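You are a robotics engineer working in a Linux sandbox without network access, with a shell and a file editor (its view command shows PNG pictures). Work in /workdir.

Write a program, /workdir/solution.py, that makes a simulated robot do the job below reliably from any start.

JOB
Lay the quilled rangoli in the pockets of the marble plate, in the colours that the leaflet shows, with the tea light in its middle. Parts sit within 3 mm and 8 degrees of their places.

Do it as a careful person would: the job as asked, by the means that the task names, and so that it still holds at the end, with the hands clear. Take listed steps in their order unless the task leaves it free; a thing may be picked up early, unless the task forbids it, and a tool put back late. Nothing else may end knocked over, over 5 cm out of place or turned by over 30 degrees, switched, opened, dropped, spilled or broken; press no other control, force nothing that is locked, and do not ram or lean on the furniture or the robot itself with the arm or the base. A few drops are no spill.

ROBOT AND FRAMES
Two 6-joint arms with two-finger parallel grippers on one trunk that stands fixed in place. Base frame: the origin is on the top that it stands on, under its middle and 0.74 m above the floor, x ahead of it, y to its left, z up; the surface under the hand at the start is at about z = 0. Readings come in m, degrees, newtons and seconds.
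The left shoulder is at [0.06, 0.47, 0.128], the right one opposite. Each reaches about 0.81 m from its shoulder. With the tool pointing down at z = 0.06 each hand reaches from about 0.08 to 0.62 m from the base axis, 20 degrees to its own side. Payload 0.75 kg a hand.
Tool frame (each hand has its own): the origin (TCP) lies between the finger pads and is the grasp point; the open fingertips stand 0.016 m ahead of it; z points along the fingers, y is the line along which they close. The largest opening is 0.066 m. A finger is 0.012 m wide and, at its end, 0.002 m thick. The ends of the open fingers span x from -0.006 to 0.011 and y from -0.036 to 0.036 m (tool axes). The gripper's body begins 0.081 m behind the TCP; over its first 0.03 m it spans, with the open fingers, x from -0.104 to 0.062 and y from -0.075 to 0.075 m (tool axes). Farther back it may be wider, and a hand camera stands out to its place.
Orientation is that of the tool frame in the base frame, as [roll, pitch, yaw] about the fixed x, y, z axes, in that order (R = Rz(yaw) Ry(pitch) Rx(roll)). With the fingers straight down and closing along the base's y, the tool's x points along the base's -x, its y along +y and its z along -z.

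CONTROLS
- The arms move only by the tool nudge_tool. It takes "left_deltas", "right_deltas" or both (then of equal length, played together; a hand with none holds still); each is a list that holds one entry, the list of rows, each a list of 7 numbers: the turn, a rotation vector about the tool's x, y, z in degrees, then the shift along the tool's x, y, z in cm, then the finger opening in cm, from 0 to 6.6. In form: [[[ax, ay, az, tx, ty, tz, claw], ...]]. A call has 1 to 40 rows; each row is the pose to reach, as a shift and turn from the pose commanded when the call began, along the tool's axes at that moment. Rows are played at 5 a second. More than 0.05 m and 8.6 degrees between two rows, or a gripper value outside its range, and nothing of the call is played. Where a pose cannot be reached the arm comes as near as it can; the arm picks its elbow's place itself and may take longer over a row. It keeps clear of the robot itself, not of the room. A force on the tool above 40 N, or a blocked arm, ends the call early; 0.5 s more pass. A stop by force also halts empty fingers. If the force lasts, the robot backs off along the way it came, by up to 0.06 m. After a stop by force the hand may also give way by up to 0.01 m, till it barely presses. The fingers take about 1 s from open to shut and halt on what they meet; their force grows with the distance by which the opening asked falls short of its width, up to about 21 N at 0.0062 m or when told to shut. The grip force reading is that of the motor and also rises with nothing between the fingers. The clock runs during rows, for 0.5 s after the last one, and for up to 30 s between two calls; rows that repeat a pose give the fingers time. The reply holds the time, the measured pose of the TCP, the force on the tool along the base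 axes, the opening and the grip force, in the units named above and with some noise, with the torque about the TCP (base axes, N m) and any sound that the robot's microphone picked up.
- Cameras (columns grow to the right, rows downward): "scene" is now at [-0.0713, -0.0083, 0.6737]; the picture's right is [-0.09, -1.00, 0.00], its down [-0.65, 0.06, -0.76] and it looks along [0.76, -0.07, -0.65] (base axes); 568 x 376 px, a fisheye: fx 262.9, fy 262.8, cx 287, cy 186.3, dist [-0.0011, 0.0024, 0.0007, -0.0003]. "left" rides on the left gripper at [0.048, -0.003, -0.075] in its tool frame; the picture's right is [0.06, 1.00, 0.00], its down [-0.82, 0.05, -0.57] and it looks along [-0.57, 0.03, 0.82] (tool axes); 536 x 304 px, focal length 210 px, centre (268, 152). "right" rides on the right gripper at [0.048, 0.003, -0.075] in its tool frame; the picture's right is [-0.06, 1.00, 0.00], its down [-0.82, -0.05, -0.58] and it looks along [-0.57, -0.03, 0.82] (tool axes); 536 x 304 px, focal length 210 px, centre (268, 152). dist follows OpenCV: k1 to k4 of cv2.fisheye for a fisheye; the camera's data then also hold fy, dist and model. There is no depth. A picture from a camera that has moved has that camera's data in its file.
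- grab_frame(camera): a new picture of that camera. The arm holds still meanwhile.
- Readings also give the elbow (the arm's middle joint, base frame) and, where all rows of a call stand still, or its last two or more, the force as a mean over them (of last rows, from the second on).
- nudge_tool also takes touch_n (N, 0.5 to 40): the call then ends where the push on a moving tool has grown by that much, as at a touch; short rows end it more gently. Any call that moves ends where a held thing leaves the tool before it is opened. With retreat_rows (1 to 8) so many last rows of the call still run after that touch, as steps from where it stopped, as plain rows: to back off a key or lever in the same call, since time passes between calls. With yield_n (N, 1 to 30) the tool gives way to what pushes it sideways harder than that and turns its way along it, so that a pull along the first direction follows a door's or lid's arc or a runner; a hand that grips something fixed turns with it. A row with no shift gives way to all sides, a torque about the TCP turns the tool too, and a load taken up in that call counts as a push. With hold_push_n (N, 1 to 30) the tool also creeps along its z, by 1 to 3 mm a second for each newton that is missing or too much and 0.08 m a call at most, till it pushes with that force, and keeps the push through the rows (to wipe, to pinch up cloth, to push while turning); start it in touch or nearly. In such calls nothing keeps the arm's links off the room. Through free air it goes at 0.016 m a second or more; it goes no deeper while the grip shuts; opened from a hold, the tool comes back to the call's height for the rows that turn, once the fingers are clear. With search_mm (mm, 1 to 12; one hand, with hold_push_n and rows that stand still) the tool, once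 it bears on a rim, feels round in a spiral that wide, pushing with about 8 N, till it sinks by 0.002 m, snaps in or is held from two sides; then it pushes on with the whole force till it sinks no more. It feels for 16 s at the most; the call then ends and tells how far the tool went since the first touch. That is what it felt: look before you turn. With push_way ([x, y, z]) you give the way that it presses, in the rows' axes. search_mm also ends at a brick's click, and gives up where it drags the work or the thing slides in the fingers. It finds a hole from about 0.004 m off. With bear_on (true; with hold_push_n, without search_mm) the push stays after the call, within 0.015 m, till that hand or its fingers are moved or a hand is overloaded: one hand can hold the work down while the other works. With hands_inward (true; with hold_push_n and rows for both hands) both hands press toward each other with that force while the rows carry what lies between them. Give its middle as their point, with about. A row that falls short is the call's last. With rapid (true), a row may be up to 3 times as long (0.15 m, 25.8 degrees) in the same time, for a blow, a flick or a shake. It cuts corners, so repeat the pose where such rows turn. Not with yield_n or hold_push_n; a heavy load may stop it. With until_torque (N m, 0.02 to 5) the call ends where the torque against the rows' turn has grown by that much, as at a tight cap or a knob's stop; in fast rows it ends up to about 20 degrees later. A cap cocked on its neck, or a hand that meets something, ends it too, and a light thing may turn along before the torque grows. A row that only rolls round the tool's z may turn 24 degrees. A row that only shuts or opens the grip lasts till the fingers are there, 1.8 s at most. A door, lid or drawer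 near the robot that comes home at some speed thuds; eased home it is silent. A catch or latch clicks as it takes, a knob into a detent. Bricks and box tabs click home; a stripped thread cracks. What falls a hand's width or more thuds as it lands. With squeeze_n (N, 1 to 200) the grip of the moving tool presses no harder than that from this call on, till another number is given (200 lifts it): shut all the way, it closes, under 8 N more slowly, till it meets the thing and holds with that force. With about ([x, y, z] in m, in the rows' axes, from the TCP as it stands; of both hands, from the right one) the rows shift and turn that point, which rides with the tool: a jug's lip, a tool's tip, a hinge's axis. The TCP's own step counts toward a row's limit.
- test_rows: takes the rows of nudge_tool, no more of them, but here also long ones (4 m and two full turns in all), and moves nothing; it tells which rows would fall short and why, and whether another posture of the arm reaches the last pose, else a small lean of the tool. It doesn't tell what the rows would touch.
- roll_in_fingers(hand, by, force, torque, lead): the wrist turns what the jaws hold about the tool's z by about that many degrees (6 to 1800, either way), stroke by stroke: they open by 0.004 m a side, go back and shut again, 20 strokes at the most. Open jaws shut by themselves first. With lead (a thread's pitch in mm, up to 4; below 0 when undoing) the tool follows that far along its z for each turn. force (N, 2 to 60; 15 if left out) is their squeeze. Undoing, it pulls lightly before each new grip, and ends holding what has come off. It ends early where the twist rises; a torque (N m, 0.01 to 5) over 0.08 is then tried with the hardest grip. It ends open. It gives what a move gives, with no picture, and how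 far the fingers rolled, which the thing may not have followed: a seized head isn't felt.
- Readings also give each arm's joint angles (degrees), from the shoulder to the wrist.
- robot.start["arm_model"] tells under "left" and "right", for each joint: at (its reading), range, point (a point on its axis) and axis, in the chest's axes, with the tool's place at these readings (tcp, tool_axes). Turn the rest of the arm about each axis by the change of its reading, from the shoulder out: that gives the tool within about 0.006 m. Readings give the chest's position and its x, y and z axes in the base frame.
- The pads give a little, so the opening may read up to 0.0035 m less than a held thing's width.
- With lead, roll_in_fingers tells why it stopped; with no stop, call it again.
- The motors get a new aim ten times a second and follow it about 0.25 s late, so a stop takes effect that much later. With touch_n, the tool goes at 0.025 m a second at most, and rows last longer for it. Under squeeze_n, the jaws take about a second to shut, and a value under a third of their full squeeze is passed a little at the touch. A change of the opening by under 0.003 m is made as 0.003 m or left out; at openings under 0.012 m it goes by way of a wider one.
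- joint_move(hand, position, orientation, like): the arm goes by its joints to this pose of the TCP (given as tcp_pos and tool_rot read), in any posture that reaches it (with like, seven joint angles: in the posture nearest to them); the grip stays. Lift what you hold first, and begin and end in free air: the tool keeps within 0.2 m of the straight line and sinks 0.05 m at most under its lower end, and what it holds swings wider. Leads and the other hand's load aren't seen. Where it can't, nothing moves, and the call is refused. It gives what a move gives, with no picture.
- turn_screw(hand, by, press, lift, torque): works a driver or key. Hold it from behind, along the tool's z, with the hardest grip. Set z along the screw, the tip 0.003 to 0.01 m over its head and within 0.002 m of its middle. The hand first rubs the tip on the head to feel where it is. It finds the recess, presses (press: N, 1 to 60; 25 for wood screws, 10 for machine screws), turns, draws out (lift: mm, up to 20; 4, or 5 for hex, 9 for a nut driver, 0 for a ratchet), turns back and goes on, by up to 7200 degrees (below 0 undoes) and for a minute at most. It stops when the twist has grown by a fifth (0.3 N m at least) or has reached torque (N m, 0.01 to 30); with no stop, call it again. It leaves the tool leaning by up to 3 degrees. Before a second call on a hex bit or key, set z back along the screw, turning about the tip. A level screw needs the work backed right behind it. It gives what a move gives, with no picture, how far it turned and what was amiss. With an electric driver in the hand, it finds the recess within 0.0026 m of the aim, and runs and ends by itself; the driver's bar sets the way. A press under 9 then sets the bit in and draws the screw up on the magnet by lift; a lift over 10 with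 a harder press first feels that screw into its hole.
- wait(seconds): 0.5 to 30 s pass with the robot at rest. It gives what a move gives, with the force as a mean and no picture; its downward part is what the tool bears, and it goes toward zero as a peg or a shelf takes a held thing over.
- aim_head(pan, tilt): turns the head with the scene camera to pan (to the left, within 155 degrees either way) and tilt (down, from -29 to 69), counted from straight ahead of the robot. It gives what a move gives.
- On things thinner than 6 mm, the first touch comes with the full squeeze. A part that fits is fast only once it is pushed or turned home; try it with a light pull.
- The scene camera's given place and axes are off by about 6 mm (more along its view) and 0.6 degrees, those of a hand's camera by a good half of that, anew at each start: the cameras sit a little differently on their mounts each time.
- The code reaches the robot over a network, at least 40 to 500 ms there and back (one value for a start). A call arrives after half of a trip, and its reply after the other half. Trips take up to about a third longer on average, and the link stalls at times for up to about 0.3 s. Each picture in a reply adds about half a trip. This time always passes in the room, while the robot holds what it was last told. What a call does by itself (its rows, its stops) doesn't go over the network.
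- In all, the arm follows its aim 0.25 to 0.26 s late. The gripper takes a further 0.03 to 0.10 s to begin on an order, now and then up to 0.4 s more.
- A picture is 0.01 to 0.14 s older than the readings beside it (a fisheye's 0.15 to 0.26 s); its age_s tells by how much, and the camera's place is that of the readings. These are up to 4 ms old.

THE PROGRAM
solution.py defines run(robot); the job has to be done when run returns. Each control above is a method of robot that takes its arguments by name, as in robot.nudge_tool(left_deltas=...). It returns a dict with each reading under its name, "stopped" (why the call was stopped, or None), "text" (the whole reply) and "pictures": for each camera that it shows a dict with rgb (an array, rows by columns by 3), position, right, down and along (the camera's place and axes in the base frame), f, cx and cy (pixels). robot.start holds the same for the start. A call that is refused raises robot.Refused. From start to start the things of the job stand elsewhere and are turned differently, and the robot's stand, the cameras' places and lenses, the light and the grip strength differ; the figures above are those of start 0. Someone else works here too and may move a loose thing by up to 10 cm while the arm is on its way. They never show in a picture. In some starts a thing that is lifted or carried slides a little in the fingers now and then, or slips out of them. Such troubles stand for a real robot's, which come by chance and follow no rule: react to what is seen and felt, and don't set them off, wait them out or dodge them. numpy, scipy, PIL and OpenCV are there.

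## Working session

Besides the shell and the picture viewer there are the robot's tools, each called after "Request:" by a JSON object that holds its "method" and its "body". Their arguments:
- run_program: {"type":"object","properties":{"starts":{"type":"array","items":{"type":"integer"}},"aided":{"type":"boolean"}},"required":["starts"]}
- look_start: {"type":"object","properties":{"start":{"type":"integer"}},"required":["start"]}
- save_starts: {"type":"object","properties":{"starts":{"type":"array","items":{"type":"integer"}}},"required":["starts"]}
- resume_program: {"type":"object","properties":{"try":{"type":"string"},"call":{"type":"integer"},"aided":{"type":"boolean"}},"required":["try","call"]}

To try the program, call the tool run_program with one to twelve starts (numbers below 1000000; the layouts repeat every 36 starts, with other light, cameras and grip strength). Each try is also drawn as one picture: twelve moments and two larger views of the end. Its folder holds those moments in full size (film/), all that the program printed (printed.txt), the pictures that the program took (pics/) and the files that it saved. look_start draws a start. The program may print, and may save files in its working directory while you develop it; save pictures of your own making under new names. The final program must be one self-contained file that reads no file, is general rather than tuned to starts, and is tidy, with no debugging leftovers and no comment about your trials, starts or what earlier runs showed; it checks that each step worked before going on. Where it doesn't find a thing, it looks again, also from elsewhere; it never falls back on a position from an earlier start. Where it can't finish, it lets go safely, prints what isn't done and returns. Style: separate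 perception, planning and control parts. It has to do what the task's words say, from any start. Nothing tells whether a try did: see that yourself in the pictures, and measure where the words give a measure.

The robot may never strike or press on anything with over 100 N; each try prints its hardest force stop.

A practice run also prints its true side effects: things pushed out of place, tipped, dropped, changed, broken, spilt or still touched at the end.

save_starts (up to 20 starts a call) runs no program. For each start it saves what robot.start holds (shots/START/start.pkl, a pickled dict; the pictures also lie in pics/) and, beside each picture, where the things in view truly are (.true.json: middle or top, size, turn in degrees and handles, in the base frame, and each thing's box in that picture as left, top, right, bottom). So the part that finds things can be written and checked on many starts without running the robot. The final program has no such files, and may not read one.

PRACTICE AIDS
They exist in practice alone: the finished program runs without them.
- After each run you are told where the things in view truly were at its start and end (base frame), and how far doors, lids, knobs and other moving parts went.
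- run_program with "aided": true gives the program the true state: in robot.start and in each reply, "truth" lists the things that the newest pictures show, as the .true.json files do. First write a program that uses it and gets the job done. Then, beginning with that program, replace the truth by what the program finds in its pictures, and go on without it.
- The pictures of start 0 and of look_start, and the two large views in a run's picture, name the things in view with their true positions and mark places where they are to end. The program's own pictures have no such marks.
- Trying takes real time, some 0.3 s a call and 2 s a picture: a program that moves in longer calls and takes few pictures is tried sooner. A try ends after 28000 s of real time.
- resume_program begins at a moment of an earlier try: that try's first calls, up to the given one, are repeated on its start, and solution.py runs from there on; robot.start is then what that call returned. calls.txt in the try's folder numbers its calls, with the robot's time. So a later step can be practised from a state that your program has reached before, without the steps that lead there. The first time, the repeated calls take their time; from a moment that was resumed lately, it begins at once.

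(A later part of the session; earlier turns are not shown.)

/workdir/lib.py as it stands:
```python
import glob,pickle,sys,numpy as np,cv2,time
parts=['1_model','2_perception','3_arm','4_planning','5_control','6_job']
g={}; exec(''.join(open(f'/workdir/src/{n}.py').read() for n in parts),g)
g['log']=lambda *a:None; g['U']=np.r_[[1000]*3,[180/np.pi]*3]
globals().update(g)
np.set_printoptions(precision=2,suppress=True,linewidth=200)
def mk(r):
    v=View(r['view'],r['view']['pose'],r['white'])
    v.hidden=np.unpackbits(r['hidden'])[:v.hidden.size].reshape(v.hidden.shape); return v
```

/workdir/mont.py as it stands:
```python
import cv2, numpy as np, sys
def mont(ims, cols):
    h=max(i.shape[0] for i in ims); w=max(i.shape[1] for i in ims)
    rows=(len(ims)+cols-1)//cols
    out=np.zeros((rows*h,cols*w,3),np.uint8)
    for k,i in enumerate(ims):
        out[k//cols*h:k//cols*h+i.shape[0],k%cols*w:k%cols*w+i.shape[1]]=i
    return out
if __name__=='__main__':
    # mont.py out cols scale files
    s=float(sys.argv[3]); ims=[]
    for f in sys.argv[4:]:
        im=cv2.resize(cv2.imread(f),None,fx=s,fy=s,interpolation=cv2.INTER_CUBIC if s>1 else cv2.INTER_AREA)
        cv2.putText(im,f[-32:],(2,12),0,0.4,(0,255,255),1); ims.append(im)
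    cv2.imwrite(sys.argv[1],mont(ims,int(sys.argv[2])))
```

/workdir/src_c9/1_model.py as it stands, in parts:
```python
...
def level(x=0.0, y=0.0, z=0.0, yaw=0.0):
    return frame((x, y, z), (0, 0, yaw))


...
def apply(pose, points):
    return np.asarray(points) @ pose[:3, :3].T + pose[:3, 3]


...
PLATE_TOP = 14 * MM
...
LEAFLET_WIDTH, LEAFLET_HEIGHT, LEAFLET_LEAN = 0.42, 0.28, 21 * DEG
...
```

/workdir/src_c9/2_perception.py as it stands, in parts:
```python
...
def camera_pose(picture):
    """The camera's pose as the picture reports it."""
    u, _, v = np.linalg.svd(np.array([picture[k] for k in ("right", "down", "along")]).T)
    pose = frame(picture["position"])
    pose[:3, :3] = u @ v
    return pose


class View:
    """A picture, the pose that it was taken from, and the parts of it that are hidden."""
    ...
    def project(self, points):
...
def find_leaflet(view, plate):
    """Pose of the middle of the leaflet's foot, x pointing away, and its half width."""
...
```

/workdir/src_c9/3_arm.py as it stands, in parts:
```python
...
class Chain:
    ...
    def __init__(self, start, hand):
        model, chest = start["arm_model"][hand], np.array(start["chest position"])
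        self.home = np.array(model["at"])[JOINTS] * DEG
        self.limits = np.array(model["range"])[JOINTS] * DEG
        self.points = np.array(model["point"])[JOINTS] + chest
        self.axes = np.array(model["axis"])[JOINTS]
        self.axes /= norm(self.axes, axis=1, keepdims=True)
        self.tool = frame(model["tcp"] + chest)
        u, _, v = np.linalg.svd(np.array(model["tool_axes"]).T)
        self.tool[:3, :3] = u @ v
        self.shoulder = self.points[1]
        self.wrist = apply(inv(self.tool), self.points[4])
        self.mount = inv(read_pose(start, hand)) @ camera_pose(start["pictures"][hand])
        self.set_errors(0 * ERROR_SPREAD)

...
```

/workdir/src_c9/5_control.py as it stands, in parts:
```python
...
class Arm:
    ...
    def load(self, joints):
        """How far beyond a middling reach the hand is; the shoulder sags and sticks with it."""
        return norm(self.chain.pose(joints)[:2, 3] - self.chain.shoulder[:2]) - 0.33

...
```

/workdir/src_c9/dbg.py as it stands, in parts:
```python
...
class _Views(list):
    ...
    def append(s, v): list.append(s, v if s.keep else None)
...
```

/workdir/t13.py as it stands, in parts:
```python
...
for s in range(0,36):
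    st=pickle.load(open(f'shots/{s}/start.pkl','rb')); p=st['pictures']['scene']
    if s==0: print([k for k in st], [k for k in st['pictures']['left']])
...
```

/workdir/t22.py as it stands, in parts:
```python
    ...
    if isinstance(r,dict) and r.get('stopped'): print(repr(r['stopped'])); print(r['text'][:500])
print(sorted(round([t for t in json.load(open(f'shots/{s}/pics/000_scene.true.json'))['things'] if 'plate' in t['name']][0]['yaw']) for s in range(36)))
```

```bash
cd /workdir && python3 - <<'E'
from lib import *
import json
tiles=[]
for s in range(36):
    st=pickle.load(open(f'shots/{s}/start.pkl','rb'))
    pic=st['pictures']['scene']
    v=View(pic,camera_pose(pic))
    th=json.load(open(f'shots/{s}/pics/000_scene.true.json'))['things']
    pl=[t for t in th if 'plate' in t['name']][0]
    plate=level(*pl['centre'][:2],PLATE_TOP,0)
    lf=find_leaflet(v,plate)
    print(s,pl['yaw'],lf is not None,end=' | ')
    foot=lf[0] if lf else level(pl['centre'][0]+0.2,pl['centre'][1])
    y,h=np.meshgrid(np.linspace(0.24,-0.24,320),np.linspace(0.31,-0.01,200))
    P=np.dstack([h*np.sin(LEAFLET_LEAN),y,h*np.cos(LEAFLET_LEAN)])
    px=v.project(apply(foot,P))
    im=cv2.remap(v.raw,px.astype(np.float32),None,cv2.INTER_CUBIC)
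    im=np.ascontiguousarray((np.clip(im,0,1)*255).astype(np.uint8)[...,::-1])
    cv2.putText(im,str(s),(3,15),0,0.5,(0,0,255),1)
    tiles.append(im)
cv2.imwrite('v/a.png',np.vstack([np.hstack(tiles[i:i+6]) for i in range(0,36,6)]))
E
```

```text
0 -83.0 False | 1 -88.0 True | 2 -93.0 True | 3 -94.0 True | 4 -96.0 False | 5 -171.0 True | 6 -90.0 True | 7 -88.0 False | 8 -94.0 True | 9 -93.0 True | 10 -175.0 True | 11 -96.0 True | 12 -90.0 True | 13 -83.0 True | 14 -91.0 True | 15 -178.0 False | 16 -89.0 True | 17 -89.0 True | 18 -96.0 True | 19 -91.0 True | 20 -91.0 True | 21 -93.0 True | 22 5.0 False | 23 -172.0 True | 24 -172.0 True | 25 -92.0 True | 26 -90.0 True | 27 -88.0 True | 28 -90.0 True | 29 -93.0 True | 30 -87.0 True | 31 -92.0 True | 32 -89.0 True | 33 -91.0 True | 34 -92.0 True | 35 -90.0 True | 
```

View /workdir/v/a.png

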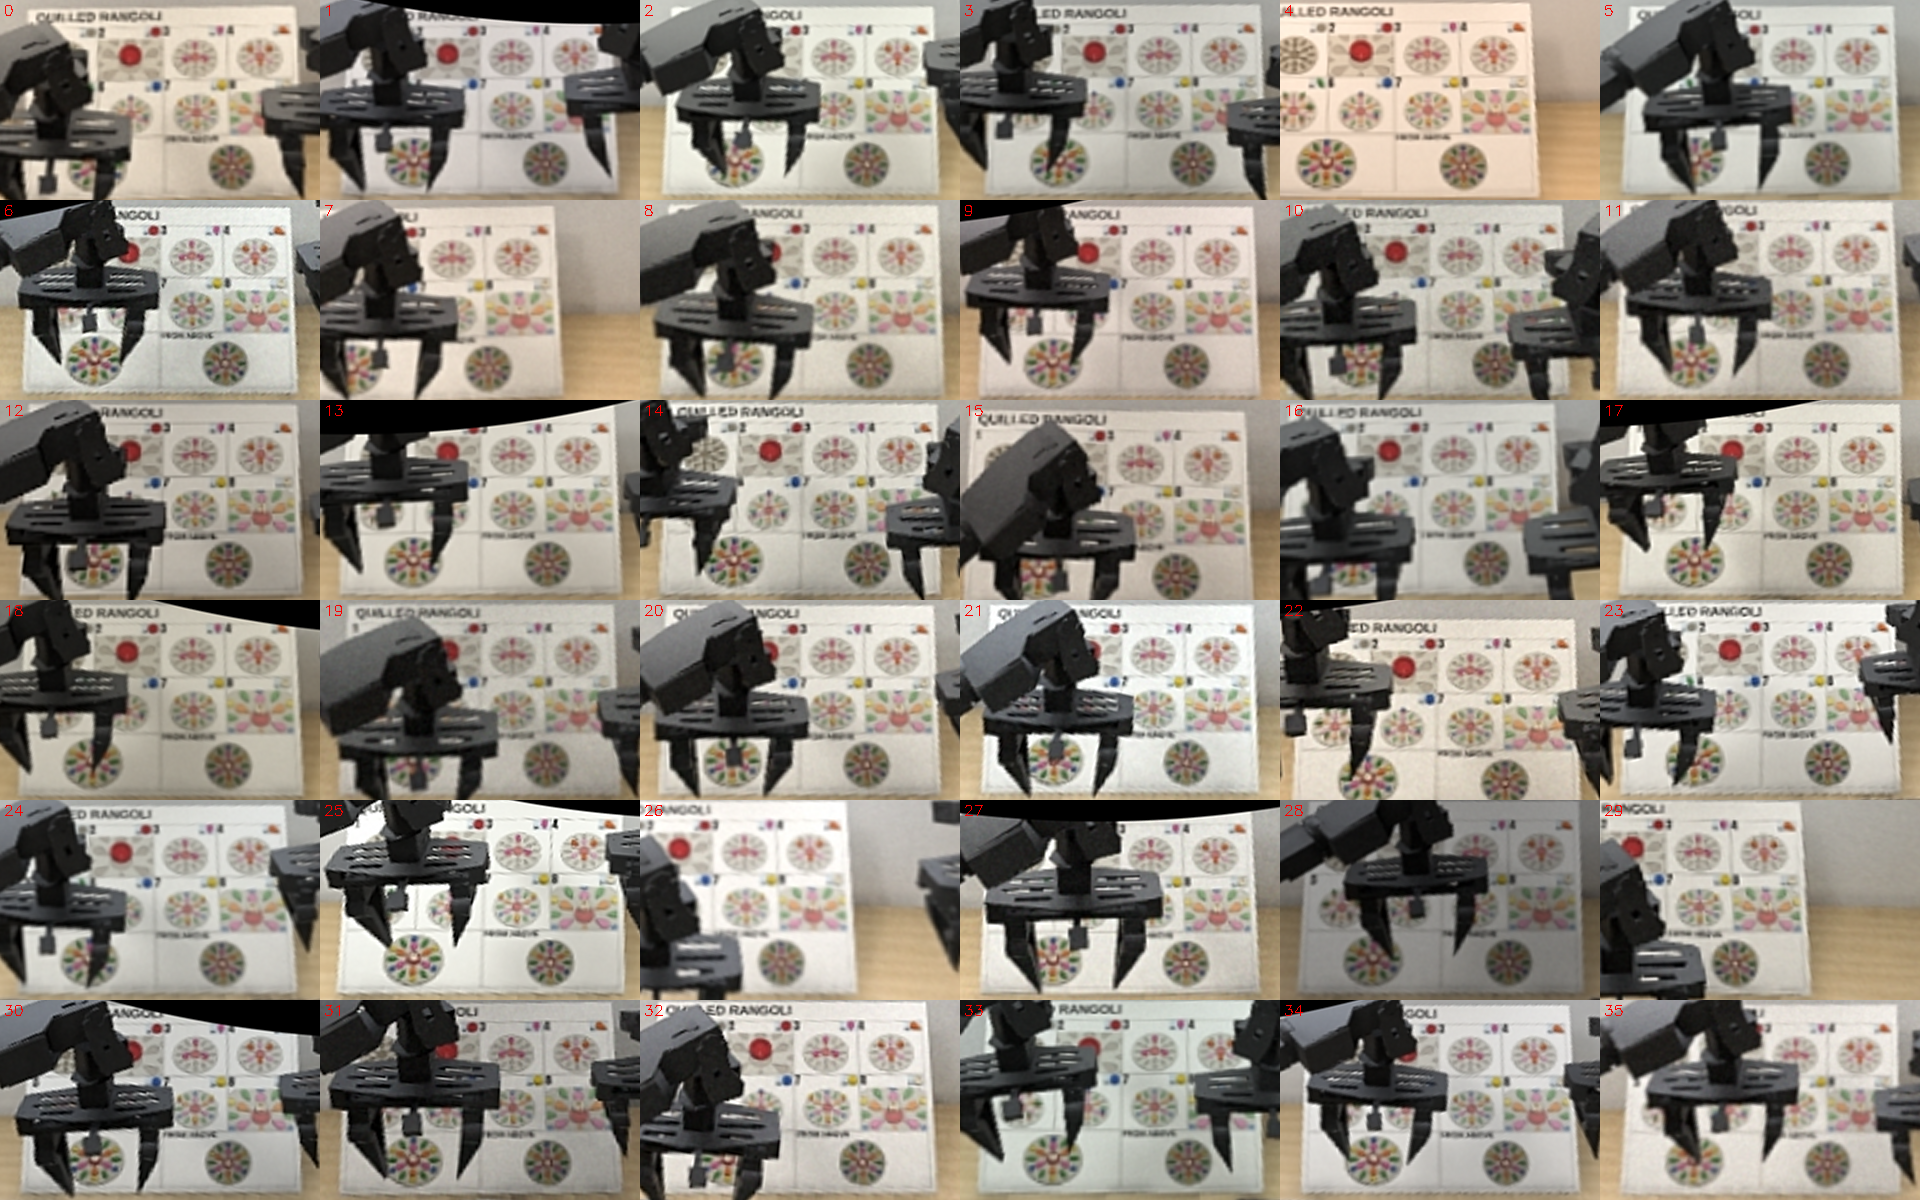

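Request:
{"method": "run_program", "body": {"starts": [108,113,116,118,123,126,129,130,132,135,139,143], "aided": false}}

```text
start 108: the program ran to its end; ended at 1113 s after 650 calls; force stops 0; side effects: none; picture: runs/033_start108/film.png
truly, at the start (base frame, m): marble rangoli plate middle [0.337, -0.006, 0.007], turned -83.0 degrees; large quilled petal middle [0.354, 0.296, 0.012], turned 151.0 degrees; large quilled leaf middle [0.216, 0.24, 0.008], turned -62.0 degrees; large quilled coil middle [0.323, 0.374, 0.012], turned -95.0 degrees; large quilled petal middle [0.274, 0.209, 0.012], turned -93.0 degrees; large quilled leaf middle [0.446, 0.285, 0.012], turned -93.0 degrees; large quilled coil middle [0.385, 0.447, 0.008], turned -136.0 degrees; large quilled petal middle [0.262, 0.446, 0.008], turned -177.0 degrees; large quilled leaf middle [0.446, 0.361, 0.012], turned 83.0 degrees; large quilled coil middle [0.37, 0.216, 0.012], turned -20.0 degrees; large quilled petal middle [0.331, -0.219, 0.012], turned 101.0 degrees; large quilled leaf middle [0.274, -0.295, 0.012], turned -80.0 degrees; large quilled coil middle [0.331, -0.371, 0.012], turned -90.0 degrees; large quilled petal middle [0.274, -0.219, 0.012], turned 95.0 degrees; large quilled leaf middle [0.331, -0.295, 0.012], turned -88.0 degrees; large quilled coil middle [0.274, -0.371, 0.012], turned -96.0 degrees
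truly, at the end (base frame, m): marble rangoli plate middle [0.337, -0.006, 0.007], turned -83.0 degrees; large quilled petal middle [0.301, 0.04, 0.017], turned 127.0 degrees; large quilled leaf middle [0.408, 0.049, 0.017], turned 37.0 degrees; large quilled coil middle [0.275, 0.075, 0.017], turned -118.0 degrees; large quilled petal middle [0.36, 0.048, 0.017], turned 67.0 degrees; large quilled leaf middle [0.254, 0.029, 0.017], turned -22.0 degrees; large quilled coil middle [0.376, 0.087, 0.017], turned 138.0 degrees; large quilled petal middle [0.395, 0.002, 0.017], turned 7.0 degrees; large quilled leaf middle [0.326, 0.084, 0.017], turned 97.0 degrees; large quilled coil middle [0.437, 0.007, 0.017], turned -8.0 degrees; large quilled petal middle [0.28, -0.013, 0.017], turned -173.0 degrees; large quilled leaf middle [0.265, -0.061, 0.017], turned -143.0 degrees; large quilled coil middle [0.398, -0.087, 0.017], turned -19.0 degrees; large quilled petal middle [0.314, -0.06, 0.017], turned -114.0 degrees; large quilled leaf middle [0.348, -0.096, 0.017], turned -83.0 degrees; large quilled coil middle [0.298, -0.099, 0.017], turned -61.0 degrees
The rangoli is laid.

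start 113: the program ran to its end; ended at 888 s after 521 calls; force stops 0; side effects: none; picture: runs/033_start113/film.png
truly, at the start (base frame, m): marble rangoli plate middle [0.333, -0.054, 0.007], turned -171.0 degrees; large quilled petal middle [0.3, 0.231, 0.012], turned 58.0 degrees; large quilled leaf middle [0.377, 0.236, 0.012], turned -95.0 degrees; large quilled coil middle [0.389, 0.159, 0.012], turned 84.0 degrees; large quilled petal middle [0.274, 0.159, 0.012], turned -93.0 degrees; large quilled leaf middle [0.446, 0.235, 0.012], turned -93.0 degrees; large quilled coil middle [0.238, 0.415, 0.008], turned 163.0 degrees; large quilled petal middle [0.35, 0.328, 0.012], turned -20.0 degrees; large quilled leaf middle [0.446, 0.311, 0.012], turned 83.0 degrees; large quilled coil middle [0.331, 0.159, 0.012], turned -92.0 degrees; large quilled petal middle [0.331, -0.269, 0.012], turned 101.0 degrees; large quilled leaf middle [0.274, -0.345, 0.012], turned -80.0 degrees; large quilled coil middle [0.331, -0.421, 0.012], turned -90.0 degrees; large quilled petal middle [0.274, -0.269, 0.012], turned 95.0 degrees; large quilled leaf middle [0.331, -0.345, 0.012], turned -88.0 degrees; large quilled coil middle [0.274, -0.421, 0.012], turned -96.0 degrees
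truly, at the end (base frame, m): marble rangoli plate middle [0.333, -0.054, 0.007], turned -171.0 degrees; large quilled petal middle [0.278, -0.034, 0.017], turned 160.0 degrees; large quilled leaf middle [0.276, 0.015, 0.017], turned -52.0 degrees; large quilled coil middle [0.238, -0.018, 0.017], turned 69.0 degrees; large quilled petal middle [0.323, 0.004, 0.017], turned 99.0 degrees; large quilled leaf middle [0.365, 0.03, 0.017], turned -110.0 degrees; large quilled coil middle [0.317, 0.046, 0.017], turned 137.0 degrees; large quilled petal middle [0.378, -0.017, 0.017], turned 39.0 degrees; large quilled leaf middle [0.244, -0.068, 0.017], turned 9.0 degrees; large quilled coil middle [0.412, 0.011, 0.017], turned -147.0 degrees; large quilled petal middle [0.288, -0.092, 0.017], turned -141.0 degrees; large quilled leaf middle [0.301, -0.139, 0.017], turned -111.0 degrees; large quilled coil middle [0.428, -0.089, 0.017], turned 33.0 degrees; large quilled petal middle [0.343, -0.112, 0.017], turned -81.0 degrees; large quilled leaf middle [0.39, -0.124, 0.017], turned -51.0 degrees; large quilled coil middle [0.35, -0.154, 0.017], turned -22.0 degrees
The rangoli is laid.

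start 116: the program ran to its end; ended at 1084 s after 599 calls; force stops 0; side effects: none; picture: runs/033_start116/film.png
truly, at the start (base frame, m): marble rangoli plate middle [0.313, 0.055, 0.007], turned -94.0 degrees; large quilled petal middle [0.351, 0.423, 0.012], turned 35.0 degrees; large quilled leaf middle [0.348, 0.49, 0.008], turned 86.0 degrees; large quilled coil middle [0.389, 0.259, 0.012], turned 84.0 degrees; large quilled petal middle [0.274, 0.259, 0.012], turned -93.0 degrees; large quilled leaf middle [0.446, 0.335, 0.012], turned -93.0 degrees; large quilled coil middle [0.383, 0.32, 0.012], turned -125.0 degrees; large quilled petal middle [0.274, 0.335, 0.012], turned -76.0 degrees; large quilled leaf middle [0.446, 0.411, 0.012], turned 83.0 degrees; large quilled coil middle [0.342, 0.266, 0.012], turned 3.0 degrees; large quilled petal middle [0.331, -0.169, 0.012], turned 101.0 degrees; large quilled leaf middle [0.274, -0.245, 0.012], turned -80.0 degrees; large quilled coil middle [0.331, -0.321, 0.012], turned -90.0 degrees; large quilled petal middle [0.274, -0.169, 0.012], turned 95.0 degrees; large quilled leaf middle [0.331, -0.245, 0.012], turned -88.0 degrees; large quilled coil middle [0.274, -0.321, 0.012], turned -96.0 degrees
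truly, at the end (base frame, m): marble rangoli plate middle [0.313, 0.055, 0.007], turned -94.0 degrees; large quilled petal middle [0.288, 0.108, 0.017], turned 116.0 degrees; large quilled leaf middle [0.32, 0.144, 0.017], turned -94.0 degrees; large quilled coil middle [0.415, 0.048, 0.017], turned 84.0 degrees; large quilled petal middle [0.346, 0.103, 0.017], turned 56.0 degrees; large quilled leaf middle [0.394, 0.095, 0.017], turned 26.0 degrees; large quilled coil middle [0.371, 0.138, 0.017], turned 165.0 degrees; large quilled petal middle [0.372, 0.05, 0.017], turned -4.0 degrees; large quilled leaf middle [0.239, 0.106, 0.017], turned -34.0 degrees; large quilled coil middle [0.269, 0.146, 0.017], turned -32.0 degrees; large quilled petal middle [0.255, 0.06, 0.017], turned 175.0 degrees; large quilled leaf middle [0.388, 0.004, 0.017], turned 146.0 degrees; large quilled coil middle [0.213, 0.061, 0.017], turned -99.0 degrees; large quilled petal middle [0.28, 0.006, 0.017], turned -124.0 degrees; large quilled leaf middle [0.307, -0.035, 0.017], turned -94.0 degrees; large quilled coil middle [0.257, -0.029, 0.017], turned -71.0 degrees
The rangoli is laid.

start 118: the program ran to its end; ended at 1219 s after 606 calls; force stops 0; side effects: none; picture: runs/033_start118/film.png
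truly, at the start (base frame, m): marble rangoli plate middle [0.281, 0.0, 0.007], turned -175.0 degrees; large quilled petal middle [0.359, 0.386, 0.012], turned -136.0 degrees; large quilled leaf middle [0.348, 0.454, 0.008], turned -1.0 degrees; large quilled coil middle [0.31, 0.377, 0.012], turned 176.0 degrees; large quilled petal middle [0.274, 0.209, 0.012], turned -93.0 degrees; large quilled leaf middle [0.446, 0.285, 0.012], turned -93.0 degrees; large quilled coil middle [0.282, 0.449, 0.008], turned 88.0 degrees; large quilled petal middle [0.275, 0.306, 0.012], turned 138.0 degrees; large quilled leaf middle [0.446, 0.361, 0.012], turned 83.0 degrees; large quilled coil middle [0.395, 0.257, 0.012], turned -152.0 degrees; large quilled petal middle [0.331, -0.219, 0.012], turned 101.0 degrees; large quilled leaf middle [0.274, -0.295, 0.012], turned -80.0 degrees; large quilled coil middle [0.331, -0.371, 0.012], turned -90.0 degrees; large quilled petal middle [0.274, -0.219, 0.012], turned 95.0 degrees; large quilled leaf middle [0.331, -0.295, 0.012], turned -88.0 degrees; large quilled coil middle [0.274, -0.371, 0.012], turned -96.0 degrees
truly, at the end (base frame, m): marble rangoli plate middle [0.281, 0.0, 0.007], turned -175.0 degrees; large quilled petal middle [0.228, 0.024, 0.017], turned 156.0 degrees; large quilled leaf middle [0.37, 0.009, 0.017], turned 6.0 degrees; large quilled coil middle [0.363, 0.058, 0.017], turned -144.0 degrees; large quilled petal middle [0.276, 0.059, 0.017], turned 95.0 degrees; large quilled leaf middle [0.229, 0.074, 0.017], turned -54.0 degrees; large quilled coil middle [0.271, 0.101, 0.017], turned 28.0 degrees; large quilled petal middle [0.329, 0.034, 0.017], turned 36.0 degrees; large quilled leaf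 middle [0.319, 0.082, 0.017], turned 67.0 degrees; large quilled coil middle [0.189, 0.042, 0.017], turned -171.0 degrees; large quilled petal middle [0.233, -0.035, 0.017], turned -145.0 degrees; large quilled leaf middle [0.333, -0.074, 0.017], turned -54.0 degrees; large quilled coil middle [0.198, -0.058, 0.017], turned -61.0 degrees; large quilled petal middle [0.287, -0.059, 0.017], turned -85.0 degrees; large quilled leaf middle [0.191, -0.009, 0.017], turned -176.0 degrees; large quilled coil middle [0.291, -0.101, 0.017], turned -57.0 degrees
The rangoli is laid.

start 123: the program ran to its end; ended at 975 s after 571 calls; force stops 0; side effects: none; picture: runs/033_start123/film.png
truly, at the start (base frame, m): marble rangoli plate middle [0.347, -0.054, 0.007], turned -178.0 degrees; large quilled petal middle [0.249, 0.307, 0.012], turned -67.0 degrees; large quilled leaf middle [0.328, 0.323, 0.012], turned 34.0 degrees; large quilled coil middle [0.395, 0.245, 0.012], turned -161.0 degrees; large quilled petal middle [0.274, 0.159, 0.012], turned -93.0 degrees; large quilled leaf middle [0.446, 0.235, 0.012], turned -93.0 degrees; large quilled coil middle [0.393, 0.199, 0.012], turned 136.0 degrees; large quilled petal middle [0.363, 0.404, 0.008], turned -11.0 degrees; large quilled leaf middle [0.446, 0.311, 0.012], turned 83.0 degrees; large quilled coil middle [0.234, 0.403, 0.008], turned -72.0 degrees; large quilled petal middle [0.331, -0.269, 0.012], turned 101.0 degrees; large quilled leaf middle [0.274, -0.345, 0.012], turned -80.0 degrees; large quilled coil middle [0.331, -0.421, 0.012], turned -90.0 degrees; large quilled petal middle [0.274, -0.269, 0.012], turned 95.0 degrees; large quilled leaf middle [0.331, -0.345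, 0.012], turned -88.0 degrees; large quilled coil middle [0.274, -0.421, 0.012], turned -96.0 degrees
truly, at the end (base frame, m): marble rangoli plate middle [0.347, -0.054, 0.007], turned -178.0 degrees; large quilled petal middle [0.349, -0.112, 0.017], turned -89.0 degrees; large quilled leaf middle [0.299, 0.021, 0.017], turned -57.0 degrees; large quilled coil middle [0.258, -0.007, 0.017], turned 176.0 degrees; large quilled petal middle [0.344, 0.004, 0.017], turned 93.0 degrees; large quilled leaf middle [0.257, -0.058, 0.017], turned 2.0 degrees; large quilled coil middle [0.343, 0.046, 0.017], turned 104.0 degrees; large quilled petal middle [0.295, -0.027, 0.017], turned 153.0 degrees; large quilled leaf middle [0.389, 0.025, 0.017], turned 62.0 degrees; large quilled coil middle [0.433, 0.0, 0.017], turned 144.0 degrees; large quilled petal middle [0.297, -0.086, 0.017], turned -148.0 degrees; large quilled leaf middle [0.304, -0.133, 0.017], turned -118.0 degrees; large quilled petal middle [0.396, -0.023, 0.017], turned 32.0 degrees; large quilled leaf middle [0.394, -0.131, 0.017], turned -57.0 degrees; large quilled coil middle [0.35, -0.155, 0.017], turned -29.0 degrees; large quilled petal middle [0.398, -0.082, 0.017], turned -28.0 degrees
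The rangoli is laid.

start 126: the program ran to its end; ended at 1145 s after 592 calls; force stops 0; side effects: none; picture: runs/033_start126/film.png
truly, at the start (base frame, m): marble rangoli plate middle [0.323, -0.05, 0.007], turned -96.0 degrees; large quilled petal middle [0.275, 0.341, 0.012], turned 26.0 degrees; large quilled leaf middle [0.255, 0.293, 0.012], turned -5.0 degrees; large quilled coil middle [0.24, 0.408, 0.008], turned 152.0 degrees; large quilled petal middle [0.224, 0.159, 0.012], turned -93.0 degrees; large quilled leaf middle [0.396, 0.235, 0.012], turned -93.0 degrees; large quilled coil middle [0.206, 0.331, 0.012], turned -175.0 degrees; large quilled petal middle [0.298, 0.2, 0.012], turned -86.0 degrees; large quilled leaf middle [0.396, 0.311, 0.012], turned 83.0 degrees; large quilled coil middle [0.166, 0.26, 0.008], turned -10.0 degrees; large quilled petal middle [0.281, -0.269, 0.012], turned 101.0 degrees; large quilled leaf middle [0.224, -0.345, 0.012], turned -80.0 degrees; large quilled coil middle [0.281, -0.421, 0.012], turned -90.0 degrees; large quilled petal middle [0.224, -0.269, 0.012], turned 95.0 degrees; large quilled leaf middle [0.281, -0.345, 0.012], turned -88.0 degrees; large quilled coil middle [0.224, -0.421, 0.012], turned -96.0 degrees
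truly, at the end (base frame, m): marble rangoli plate middle [0.323, -0.05, 0.007], turned -96.0 degrees; large quilled petal middle [0.299, 0.004, 0.017], turned 114.0 degrees; large quilled leaf middle [0.333, 0.039, 0.017], turned -96.0 degrees; large quilled coil middle [0.424, -0.06, 0.017], turned -29.0 degrees; large quilled petal middle [0.358, -0.002, 0.017], turned 55.0 degrees; large quilled leaf middle [0.25, 0.003, 0.017], turned -35.0 degrees; large quilled coil middle [0.382, 0.033, 0.017], turned 113.0 degrees; large quilled petal middle [0.382, -0.056, 0.017], turned -6.0 degrees; large quilled leaf middle [0.397, -0.102, 0.017], turned -35.0 degrees; large quilled coil middle [0.281, 0.043, 0.017], turned -75.0 degrees; large quilled petal middle [0.348, -0.103, 0.017], turned -66.0 degrees; large quilled leaf middle [0.405, -0.013, 0.017], turned 24.0 degrees; large quilled coil middle [0.223, -0.04, 0.017], turned -71.0 degrees; large quilled petal middle [0.29, -0.097, 0.017], turned -126.0 degrees; large quilled leaf middle [0.241, -0.087, 0.017], turned -155.0 degrees; large quilled coil middle [0.265, -0.131, 0.017], turned -71.0 degrees
The rangoli is laid.

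start 129: the program ran to its end; ended at 1348 s after 783 calls; force stops 0; side effects: none; picture: runs/033_start129/film.png
truly, at the start (base frame, m): marble rangoli plate middle [0.318, -0.044, 0.007], turned -93.0 degrees; large quilled petal middle [0.395, 0.234, 0.012], turned -176.0 degrees; large quilled leaf middle [0.274, 0.311, 0.012], turned 90.0 degrees; large quilled coil middle [0.339, 0.278, 0.012], turned -96.0 degrees; large quilled petal middle [0.274, 0.159, 0.012], turned -93.0 degrees; large quilled leaf middle [0.446, 0.235, 0.012], turned -93.0 degrees; large quilled coil middle [0.338, 0.165, 0.012], turned 96.0 degrees; large quilled petal middle [0.281, 0.386, 0.008], turned -127.0 degrees; large quilled leaf middle [0.446, 0.311, 0.012], turned 83.0 degrees; large quilled coil middle [0.298, 0.247, 0.012], turned 73.0 degrees; large quilled petal middle [0.331, -0.269, 0.012], turned 101.0 degrees; large quilled leaf middle [0.274, -0.345, 0.012], turned -80.0 degrees; large quilled coil middle [0.331, -0.421, 0.012], turned -90.0 degrees; large quilled petal middle [0.274, -0.269, 0.012], turned 95.0 degrees; large quilled leaf middle [0.331, -0.345, 0.012], turned -88.0 degrees; large quilled coil middle [0.274, -0.421, 0.012], turned -96.0 degrees
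truly, at the end (base frame, m): marble rangoli plate middle [0.318, -0.044, 0.007], turned -93.0 degrees; large quilled petal middle [0.293, 0.008, 0.017], turned 117.0 degrees; large quilled leaf middle [0.244, 0.006, 0.017], turned 146.0 degrees; large quilled coil middle [0.273, 0.046, 0.017], turned -128.0 degrees; large quilled petal middle [0.35, 0.006, 0.017], turned 57.0 degrees; large quilled leaf middle [0.324, 0.046, 0.017], turned -93.0 degrees; large quilled coil middle [0.374, 0.041, 0.017], turned 59.0 degrees; large quilled petal middle [0.377, -0.047, 0.017], turned -3.0 degrees; large quilled leaf middle [0.399, -0.004, 0.017], turned 26.0 degrees; large quilled coil middle [0.419, -0.049, 0.017], turned -108.0 degrees; large quilled petal middle [0.345, -0.096, 0.017], turned -64.0 degrees; large quilled leaf middle [0.238, -0.084, 0.017], turned -154.0 degrees; large quilled coil middle [0.218, -0.037, 0.017], turned -67.0 degrees; large quilled petal middle [0.286, -0.093, 0.017], turned -121.0 degrees; large quilled leaf middle [0.312, -0.134, 0.017], turned -93.0 degrees; large quilled coil middle [0.262, -0.129, 0.017], turned -40.0 degrees
The rangoli is laid.

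start 130: the program ran to its end; ended at 1005 s after 536 calls; force stops 0; side effects: none; picture: runs/033_start130/film.png
truly, at the start (base frame, m): marble rangoli plate middle [0.369, 0.036, 0.007], turned 5.0 degrees; large quilled petal middle [0.327, 0.379, 0.012], turned 12.0 degrees; large quilled leaf middle [0.238, 0.524, 0.008], turned -148.0 degrees; large quilled coil middle [0.389, 0.346, 0.012], turned -69.0 degrees; large quilled petal middle [0.274, 0.259, 0.012], turned -93.0 degrees; large quilled leaf middle [0.446, 0.335, 0.012], turned -93.0 degrees; large quilled coil middle [0.316, 0.428, 0.012], turned -93.0 degrees; large quilled petal middle [0.382, 0.28, 0.012], turned 98.0 degrees; large quilled leaf middle [0.446, 0.411, 0.012], turned 83.0 degrees; large quilled coil middle [0.257, 0.342, 0.012], turned 109.0 degrees; large quilled petal middle [0.331, -0.169, 0.012], turned 101.0 degrees; large quilled leaf middle [0.274, -0.245, 0.012], turned -80.0 degrees; large quilled coil middle [0.331, -0.321, 0.012], turned -90.0 degrees; large quilled petal middle [0.274, -0.169, 0.012], turned 95.0 degrees; large quilled leaf middle [0.331, -0.245, 0.012], turned -88.0 degrees; large quilled coil middle [0.274, -0.321, 0.012], turned -96.0 degrees
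truly, at the end (base frame, m): marble rangoli plate middle [0.369, 0.036, 0.007], turned 5.0 degrees; large quilled petal middle [0.417, 0.07, 0.017], turned 36.0 degrees; large quilled leaf middle [0.458, 0.045, 0.017], turned 6.0 degrees; large quilled coil middle [0.451, 0.095, 0.017], turned -159.0 degrees; large quilled petal middle [0.422, 0.011, 0.017], turned -24.0 degrees; large quilled leaf middle [0.317, 0.11, 0.017], turned -54.0 degrees; large quilled coil middle [0.36, 0.137, 0.017], turned -153.0 degrees; large quilled petal middle [0.316, 0.061, 0.017], turned 156.0 degrees; large quilled leaf middle [0.407, 0.117, 0.017], turned -115.0 degrees; large quilled coil middle [0.278, 0.079, 0.017], turned 89.0 degrees; large quilled petal middle [0.321, 0.002, 0.017], turned -145.0 degrees; large quilled leaf middle [0.331, -0.046, 0.017], turned -115.0 degrees; large quilled petal middle [0.374, -0.022, 0.017], turned -85.0 degrees; large quilled leaf middle [0.28, 0.028, 0.017], turned -176.0 degrees; large quilled coil middle [0.379, -0.064, 0.017], turned -56.0 degrees; large quilled petal middle [0.364, 0.094, 0.017], turned 95.0 degrees
The rangoli is laid.

start 132: the program ran to its end; ended at 1216 s after 594 calls; force stops 0; side effects: none; picture: runs/033_start132/film.png
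truly, at the start (base frame, m): marble rangoli plate middle [0.299, -0.057, 0.007], turned -172.0 degrees; large quilled petal middle [0.338, 0.252, 0.012], turned -115.0 degrees; large quilled leaf middle [0.324, 0.341, 0.012], turned -142.0 degrees; large quilled coil middle [0.338, 0.192, 0.012], turned 70.0 degrees; large quilled petal middle [0.274, 0.159, 0.012], turned -93.0 degrees; large quilled leaf middle [0.446, 0.235, 0.012], turned -93.0 degrees; large quilled coil middle [0.323, 0.413, 0.008], turned -152.0 degrees; large quilled petal middle [0.214, 0.42, 0.008], turned 38.0 degrees; large quilled leaf middle [0.446, 0.311, 0.012], turned 83.0 degrees; large quilled coil middle [0.394, 0.227, 0.012], turned -82.0 degrees; large quilled petal middle [0.331, -0.269, 0.012], turned 101.0 degrees; large quilled leaf middle [0.274, -0.345, 0.012], turned -80.0 degrees; large quilled coil middle [0.331, -0.421, 0.012], turned -90.0 degrees; large quilled petal middle [0.274, -0.269, 0.012], turned 95.0 degrees; large quilled leaf middle [0.331, -0.345, 0.012], turned -88.0 degrees; large quilled coil middle [0.274, -0.421, 0.012], turned -96.0 degrees
truly, at the end (base frame, m): marble rangoli plate middle [0.299, -0.057, 0.007], turned -172.0 degrees; large quilled petal middle [0.244, -0.035, 0.017], turned 158.0 degrees; large quilled leaf middle [0.332, 0.027, 0.017], turned -112.0 degrees; large quilled coil middle [0.205, -0.019, 0.017], turned 52.0 degrees; large quilled petal middle [0.29, 0.001, 0.017], turned 99.0 degrees; large quilled leaf middle [0.209, -0.07, 0.017], turned 9.0 degrees; large quilled coil middle [0.285, 0.043, 0.017], turned 151.0 degrees; large quilled petal middle [0.344, -0.021, 0.017], turned 39.0 degrees; large quilled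 leaf middle [0.243, 0.013, 0.017], turned 128.0 degrees; large quilled coil middle [0.378, 0.005, 0.017], turned -169.0 degrees; large quilled petal middle [0.353, -0.079, 0.017], turned -22.0 degrees; large quilled leaf middle [0.264, -0.14, 0.017], turned -113.0 degrees; large quilled coil middle [0.392, -0.096, 0.017], turned -88.0 degrees; large quilled petal middle [0.307, -0.116, 0.017], turned -82.0 degrees; large quilled leaf middle [0.354, -0.128, 0.017], turned -52.0 degrees; large quilled coil middle [0.312, -0.158, 0.017], turned -23.0 degrees
The rangoli is laid.

start 135: the program ran to its end; ended at 1071 s after 526 calls; force stops 0; side effects: none; picture: runs/033_start135/film.png
truly, at the start (base frame, m): marble rangoli plate middle [0.317, -0.016, 0.007], turned -88.0 degrees; large quilled petal middle [0.251, 0.456, 0.008], turned -131.0 degrees; large quilled leaf middle [0.304, 0.359, 0.012], turned 131.0 degrees; large quilled coil middle [0.317, 0.219, 0.012], turned -84.0 degrees; large quilled petal middle [0.274, 0.209, 0.012], turned -93.0 degrees; large quilled leaf middle [0.446, 0.285, 0.012], turned -93.0 degrees; large quilled coil middle [0.32, 0.46, 0.008], turned 152.0 degrees; large quilled petal middle [0.37, 0.379, 0.012], turned 158.0 degrees; large quilled leaf middle [0.446, 0.361, 0.012], turned 83.0 degrees; large quilled coil middle [0.378, 0.258, 0.012], turned 67.0 degrees; large quilled petal middle [0.331, -0.219, 0.012], turned 101.0 degrees; large quilled leaf middle [0.274, -0.295, 0.012], turned -80.0 degrees; large quilled coil middle [0.331, -0.371, 0.012], turned -90.0 degrees; large quilled petal middle [0.274, -0.219, 0.012], turned 95.0 degrees; large quilled leaf middle [0.331, -0.295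, 0.012], turned -88.0 degrees; large quilled coil middle [0.274, -0.371, 0.012], turned -96.0 degrees
truly, at the end (base frame, m): marble rangoli plate middle [0.317, -0.016, 0.007], turned -88.0 degrees; large quilled petal middle [0.376, -0.014, 0.017], turned 2.0 degrees; large quilled leaf middle [0.314, 0.074, 0.017], turned 92.0 degrees; large quilled coil middle [0.264, 0.069, 0.017], turned -112.0 degrees; large quilled petal middle [0.345, 0.035, 0.017], turned 62.0 degrees; large quilled leaf middle [0.238, 0.026, 0.017], turned -27.0 degrees; large quilled coil middle [0.364, 0.074, 0.017], turned 59.0 degrees; large quilled petal middle [0.286, 0.034, 0.017], turned 123.0 degrees; large quilled leaf middle [0.393, 0.032, 0.017], turned -149.0 degrees; large quilled coil middle [0.419, -0.012, 0.017], turned 74.0 degrees; large quilled petal middle [0.259, -0.018, 0.017], turned -178.0 degrees; large quilled leaf middle [0.241, -0.064, 0.017], turned -148.0 degrees; large quilled coil middle [0.216, -0.02, 0.017], turned -93.0 degrees; large quilled petal middle [0.29, -0.067, 0.017], turned -117.0 degrees; large quilled leaf middle [0.398, -0.058, 0.017], turned 152.0 degrees; large quilled coil middle [0.27, -0.106, 0.017], turned -64.0 degrees
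The rangoli is laid.

start 139: the program ran to its end; ended at 982 s after 568 calls; force stops 0; side effects: none; picture: runs/033_start139/film.png
truly, at the start (base frame, m): marble rangoli plate middle [0.333, -0.017, 0.007], turned -92.0 degrees; large quilled petal middle [0.331, 0.353, 0.012], turned 4.0 degrees; large quilled leaf middle [0.229, 0.449, 0.008], turned -36.0 degrees; large quilled coil middle [0.332, 0.249, 0.012], turned -140.0 degrees; large quilled petal middle [0.224, 0.209, 0.012], turned -93.0 degrees; large quilled leaf middle [0.396, 0.285, 0.012], turned -93.0 degrees; large quilled coil middle [0.295, 0.448, 0.008], turned -171.0 degrees; large quilled petal middle [0.334, 0.303, 0.012], turned 26.0 degrees; large quilled leaf middle [0.396, 0.361, 0.012], turned 83.0 degrees; large quilled coil middle [0.219, 0.342, 0.012], turned 102.0 degrees; large quilled petal middle [0.281, -0.219, 0.012], turned 101.0 degrees; large quilled leaf middle [0.224, -0.295, 0.012], turned -80.0 degrees; large quilled coil middle [0.281, -0.371, 0.012], turned -90.0 degrees; large quilled petal middle [0.224, -0.219, 0.012], turned 95.0 degrees; large quilled leaf middle [0.281, -0.295, 0.012], turned -88.0 degrees; large quilled coil middle [0.224, -0.371, 0.012], turned -96.0 degrees
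truly, at the end (base frame, m): marble rangoli plate middle [0.333, -0.017, 0.007], turned -92.0 degrees; large quilled petal middle [0.392, -0.019, 0.017], turned -1.0 degrees; large quilled leaf middle [0.412, 0.026, 0.017], turned -152.0 degrees; large quilled coil middle [0.286, 0.072, 0.017], turned -173.0 degrees; large quilled petal middle [0.364, 0.033, 0.017], turned 58.0 degrees; large quilled leaf middle [0.337, 0.073, 0.017], turned -91.0 degrees; large quilled coil middle [0.387, 0.069, 0.017], turned 91.0 degrees; large quilled petal middle [0.305, 0.035, 0.017], turned 118.0 degrees; large quilled leaf middle [0.257, 0.031, 0.017], turned 148.0 degrees; large quilled coil middle [0.434, -0.02, 0.017], turned -75.0 degrees; large quilled petal middle [0.36, -0.068, 0.017], turned -63.0 degrees; large quilled leaf middle [0.329, -0.106, 0.017], turned -92.0 degrees; large quilled coil middle [0.38, -0.106, 0.017], turned -27.0 degrees; large quilled petal middle [0.301, -0.066, 0.017], turned -122.0 degrees; large quilled leaf middle [0.254, -0.058, 0.017], turned -152.0 degrees; large quilled coil middle [0.28, -0.103, 0.017], turned -69.0 degrees
The rangoli is laid.

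start 143: the program ran to its end; ended at 1070 s after 565 calls; force stops 0; side effects: none; picture: runs/033_start143/film.png
truly, at the start (base frame, m): marble rangoli plate middle [0.287, 0.027, 0.007], turned -90.0 degrees; large quilled petal middle [0.281, 0.335, 0.012], turned -81.0 degrees; large quilled leaf middle [0.212, 0.389, 0.012], turned -12.0 degrees; large quilled coil middle [0.339, 0.259, 0.012], turned 84.0 degrees; large quilled petal middle [0.224, 0.259, 0.012], turned -93.0 degrees; large quilled leaf middle [0.396, 0.335, 0.012], turned -93.0 degrees; large quilled coil middle [0.336, 0.302, 0.012], turned 158.0 degrees; large quilled petal middle [0.224, 0.335, 0.012], turned -76.0 degrees; large quilled leaf middle [0.396, 0.411, 0.012], turned 83.0 degrees; large quilled coil middle [0.32, 0.401, 0.012], turned -30.0 degrees; large quilled petal middle [0.281, -0.169, 0.012], turned 101.0 degrees; large quilled leaf middle [0.224, -0.245, 0.012], turned -80.0 degrees; large quilled coil middle [0.281, -0.321, 0.012], turned -90.0 degrees; large quilled petal middle [0.224, -0.169, 0.012], turned 95.0 degrees; large quilled leaf middle [0.281, -0.245, 0.012], turned -88.0 degrees; large quilled coil middle [0.224, -0.321, 0.012], turned -96.0 degrees
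truly, at the end (base frame, m): marble rangoli plate middle [0.287, 0.027, 0.007], turned -90.0 degrees; large quilled petal middle [0.257, 0.078, 0.017], turned 120.0 degrees; large quilled leaf middle [0.287, 0.117, 0.017], turned -88.0 degrees; large quilled coil middle [0.388, 0.028, 0.017], turned 89.0 degrees; large quilled petal middle [0.317, 0.077, 0.017], turned 61.0 degrees; large quilled leaf middle [0.209, 0.071, 0.017], turned -29.0 degrees; large quilled coil middle [0.337, 0.115, 0.017], turned 94.0 degrees; large quilled petal middle [0.346, 0.028, 0.017], turned 0.0 degrees; large quilled leaf middle [0.365, 0.073, 0.017], turned -149.0 degrees; large quilled coil middle [0.236, 0.114, 0.017], turned -90.0 degrees; large quilled petal middle [0.317, -0.024, 0.017], turned -59.0 degrees; large quilled leaf middle [0.289, -0.063, 0.017], turned -89.0 degrees; large quilled coil middle [0.186, 0.025, 0.017], turned -95.0 degrees; large quilled petal middle [0.258, -0.025, 0.017], turned -120.0 degrees; large quilled leaf middle [0.209, -0.019, 0.017], turned -150.0 degrees; large quilled coil middle [0.237, -0.062, 0.017], turned -66.0 degrees
The rangoli is laid.
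```

```bash
cd /workdir && ls runs/033_start108 && head -c 900 runs/033_start108/calls.txt; echo; cat runs/033_start108/printed.txt | head -5; for d in runs/033_*; do echo $d $(grep -ci "stopped\|left the\|thud\|slip\|fell\|out of reach" $d/calls.txt); done; cat endpic.py; python3 endpic.py 033 2
```

```text
calls.txt
film
film.png
pics
printed.txt
solution.py
1 5.8 s nudge_tool
2 6.6 s joint_move
3 10.5 s nudge_tool
4 11.4 s joint_move
5 12.6 s aim_head
6 13.7 s wait
7 13.8 s grab_frame
8 19.7 s nudge_tool
9 19.8 s grab_frame
10 24.8 s nudge_tool
11 24.8 s grab_frame
12 28.8 s nudge_tool
13 28.8 s grab_frame
14 33.9 s nudge_tool
15 34.0 s grab_frame
16 37.1 s nudge_tool
17 37.2 s grab_frame
18 41.7 s nudge_tool
19 41.8 s grab_frame
20 45.5 s nudge_tool
21 45.6 s grab_frame
22 49.3 s nudge_tool
23 54.8 s nudge_tool
24 54.9 s grab_frame
25 60.2 s nudge_tool
26 60.2 s grab_frame
27 64.4 s nudge_tool
28 64.4 s grab_frame
29 69.5 s nudge_tool
30 69.6 s grab_frame
31 73.2 s nudge_tool
32 73.3 s grab_frame
33 77.7 s nudge_tool
34 77.8 s grab_frame
35 81.8 s nudge_tool
36 81.9 s grab_frame
37 85.8 s nudge_tool
38 86.9 s aim_head
39 88.0 s wait
40 88.1 s grab_frame
41 90.7 s nudge_tool
42 90.8 s grab_frame
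43 95.2 s nudge_tool
44 95.3 s grab_frame
45 
The rangoli is laid.
runs/033_start108 0
runs/033_start113 0
runs/033_start116 0
runs/033_start118 0
runs/033_start123 0
runs/033_start126 0
runs/033_start129 0
runs/033_start130 0
runs/033_start132 0
runs/033_start135 0
runs/033_start139 0
runs/033_start143 0
import sys,glob,cv2,pickle,numpy as np,json
from mont import mont
ims=[]
for r in sorted(glob.glob(f'runs/{sys.argv[1]}_start*')):
    F=sorted([f for f in glob.glob(r+'/pics/*.png') if 'scene' not in f],key=lambda f:int(f.split('/')[-1].split('_')[0]))
    for f in F[-2:][:int(sys.argv[2]) if len(sys.argv)>2 else 1]:
        im=cv2.imread(f)[0:220,148:388]; im=cv2.resize(im,None,fx=1.6,fy=1.6,interpolation=cv2.INTER_CUBIC); cv2.putText(im,r[9:],(4,16),0,.55,(0,255,255),2); ims.append(im)
cv2.imwrite('v/a.png',mont(ims,4 if len(ims)>6 else 3))
```

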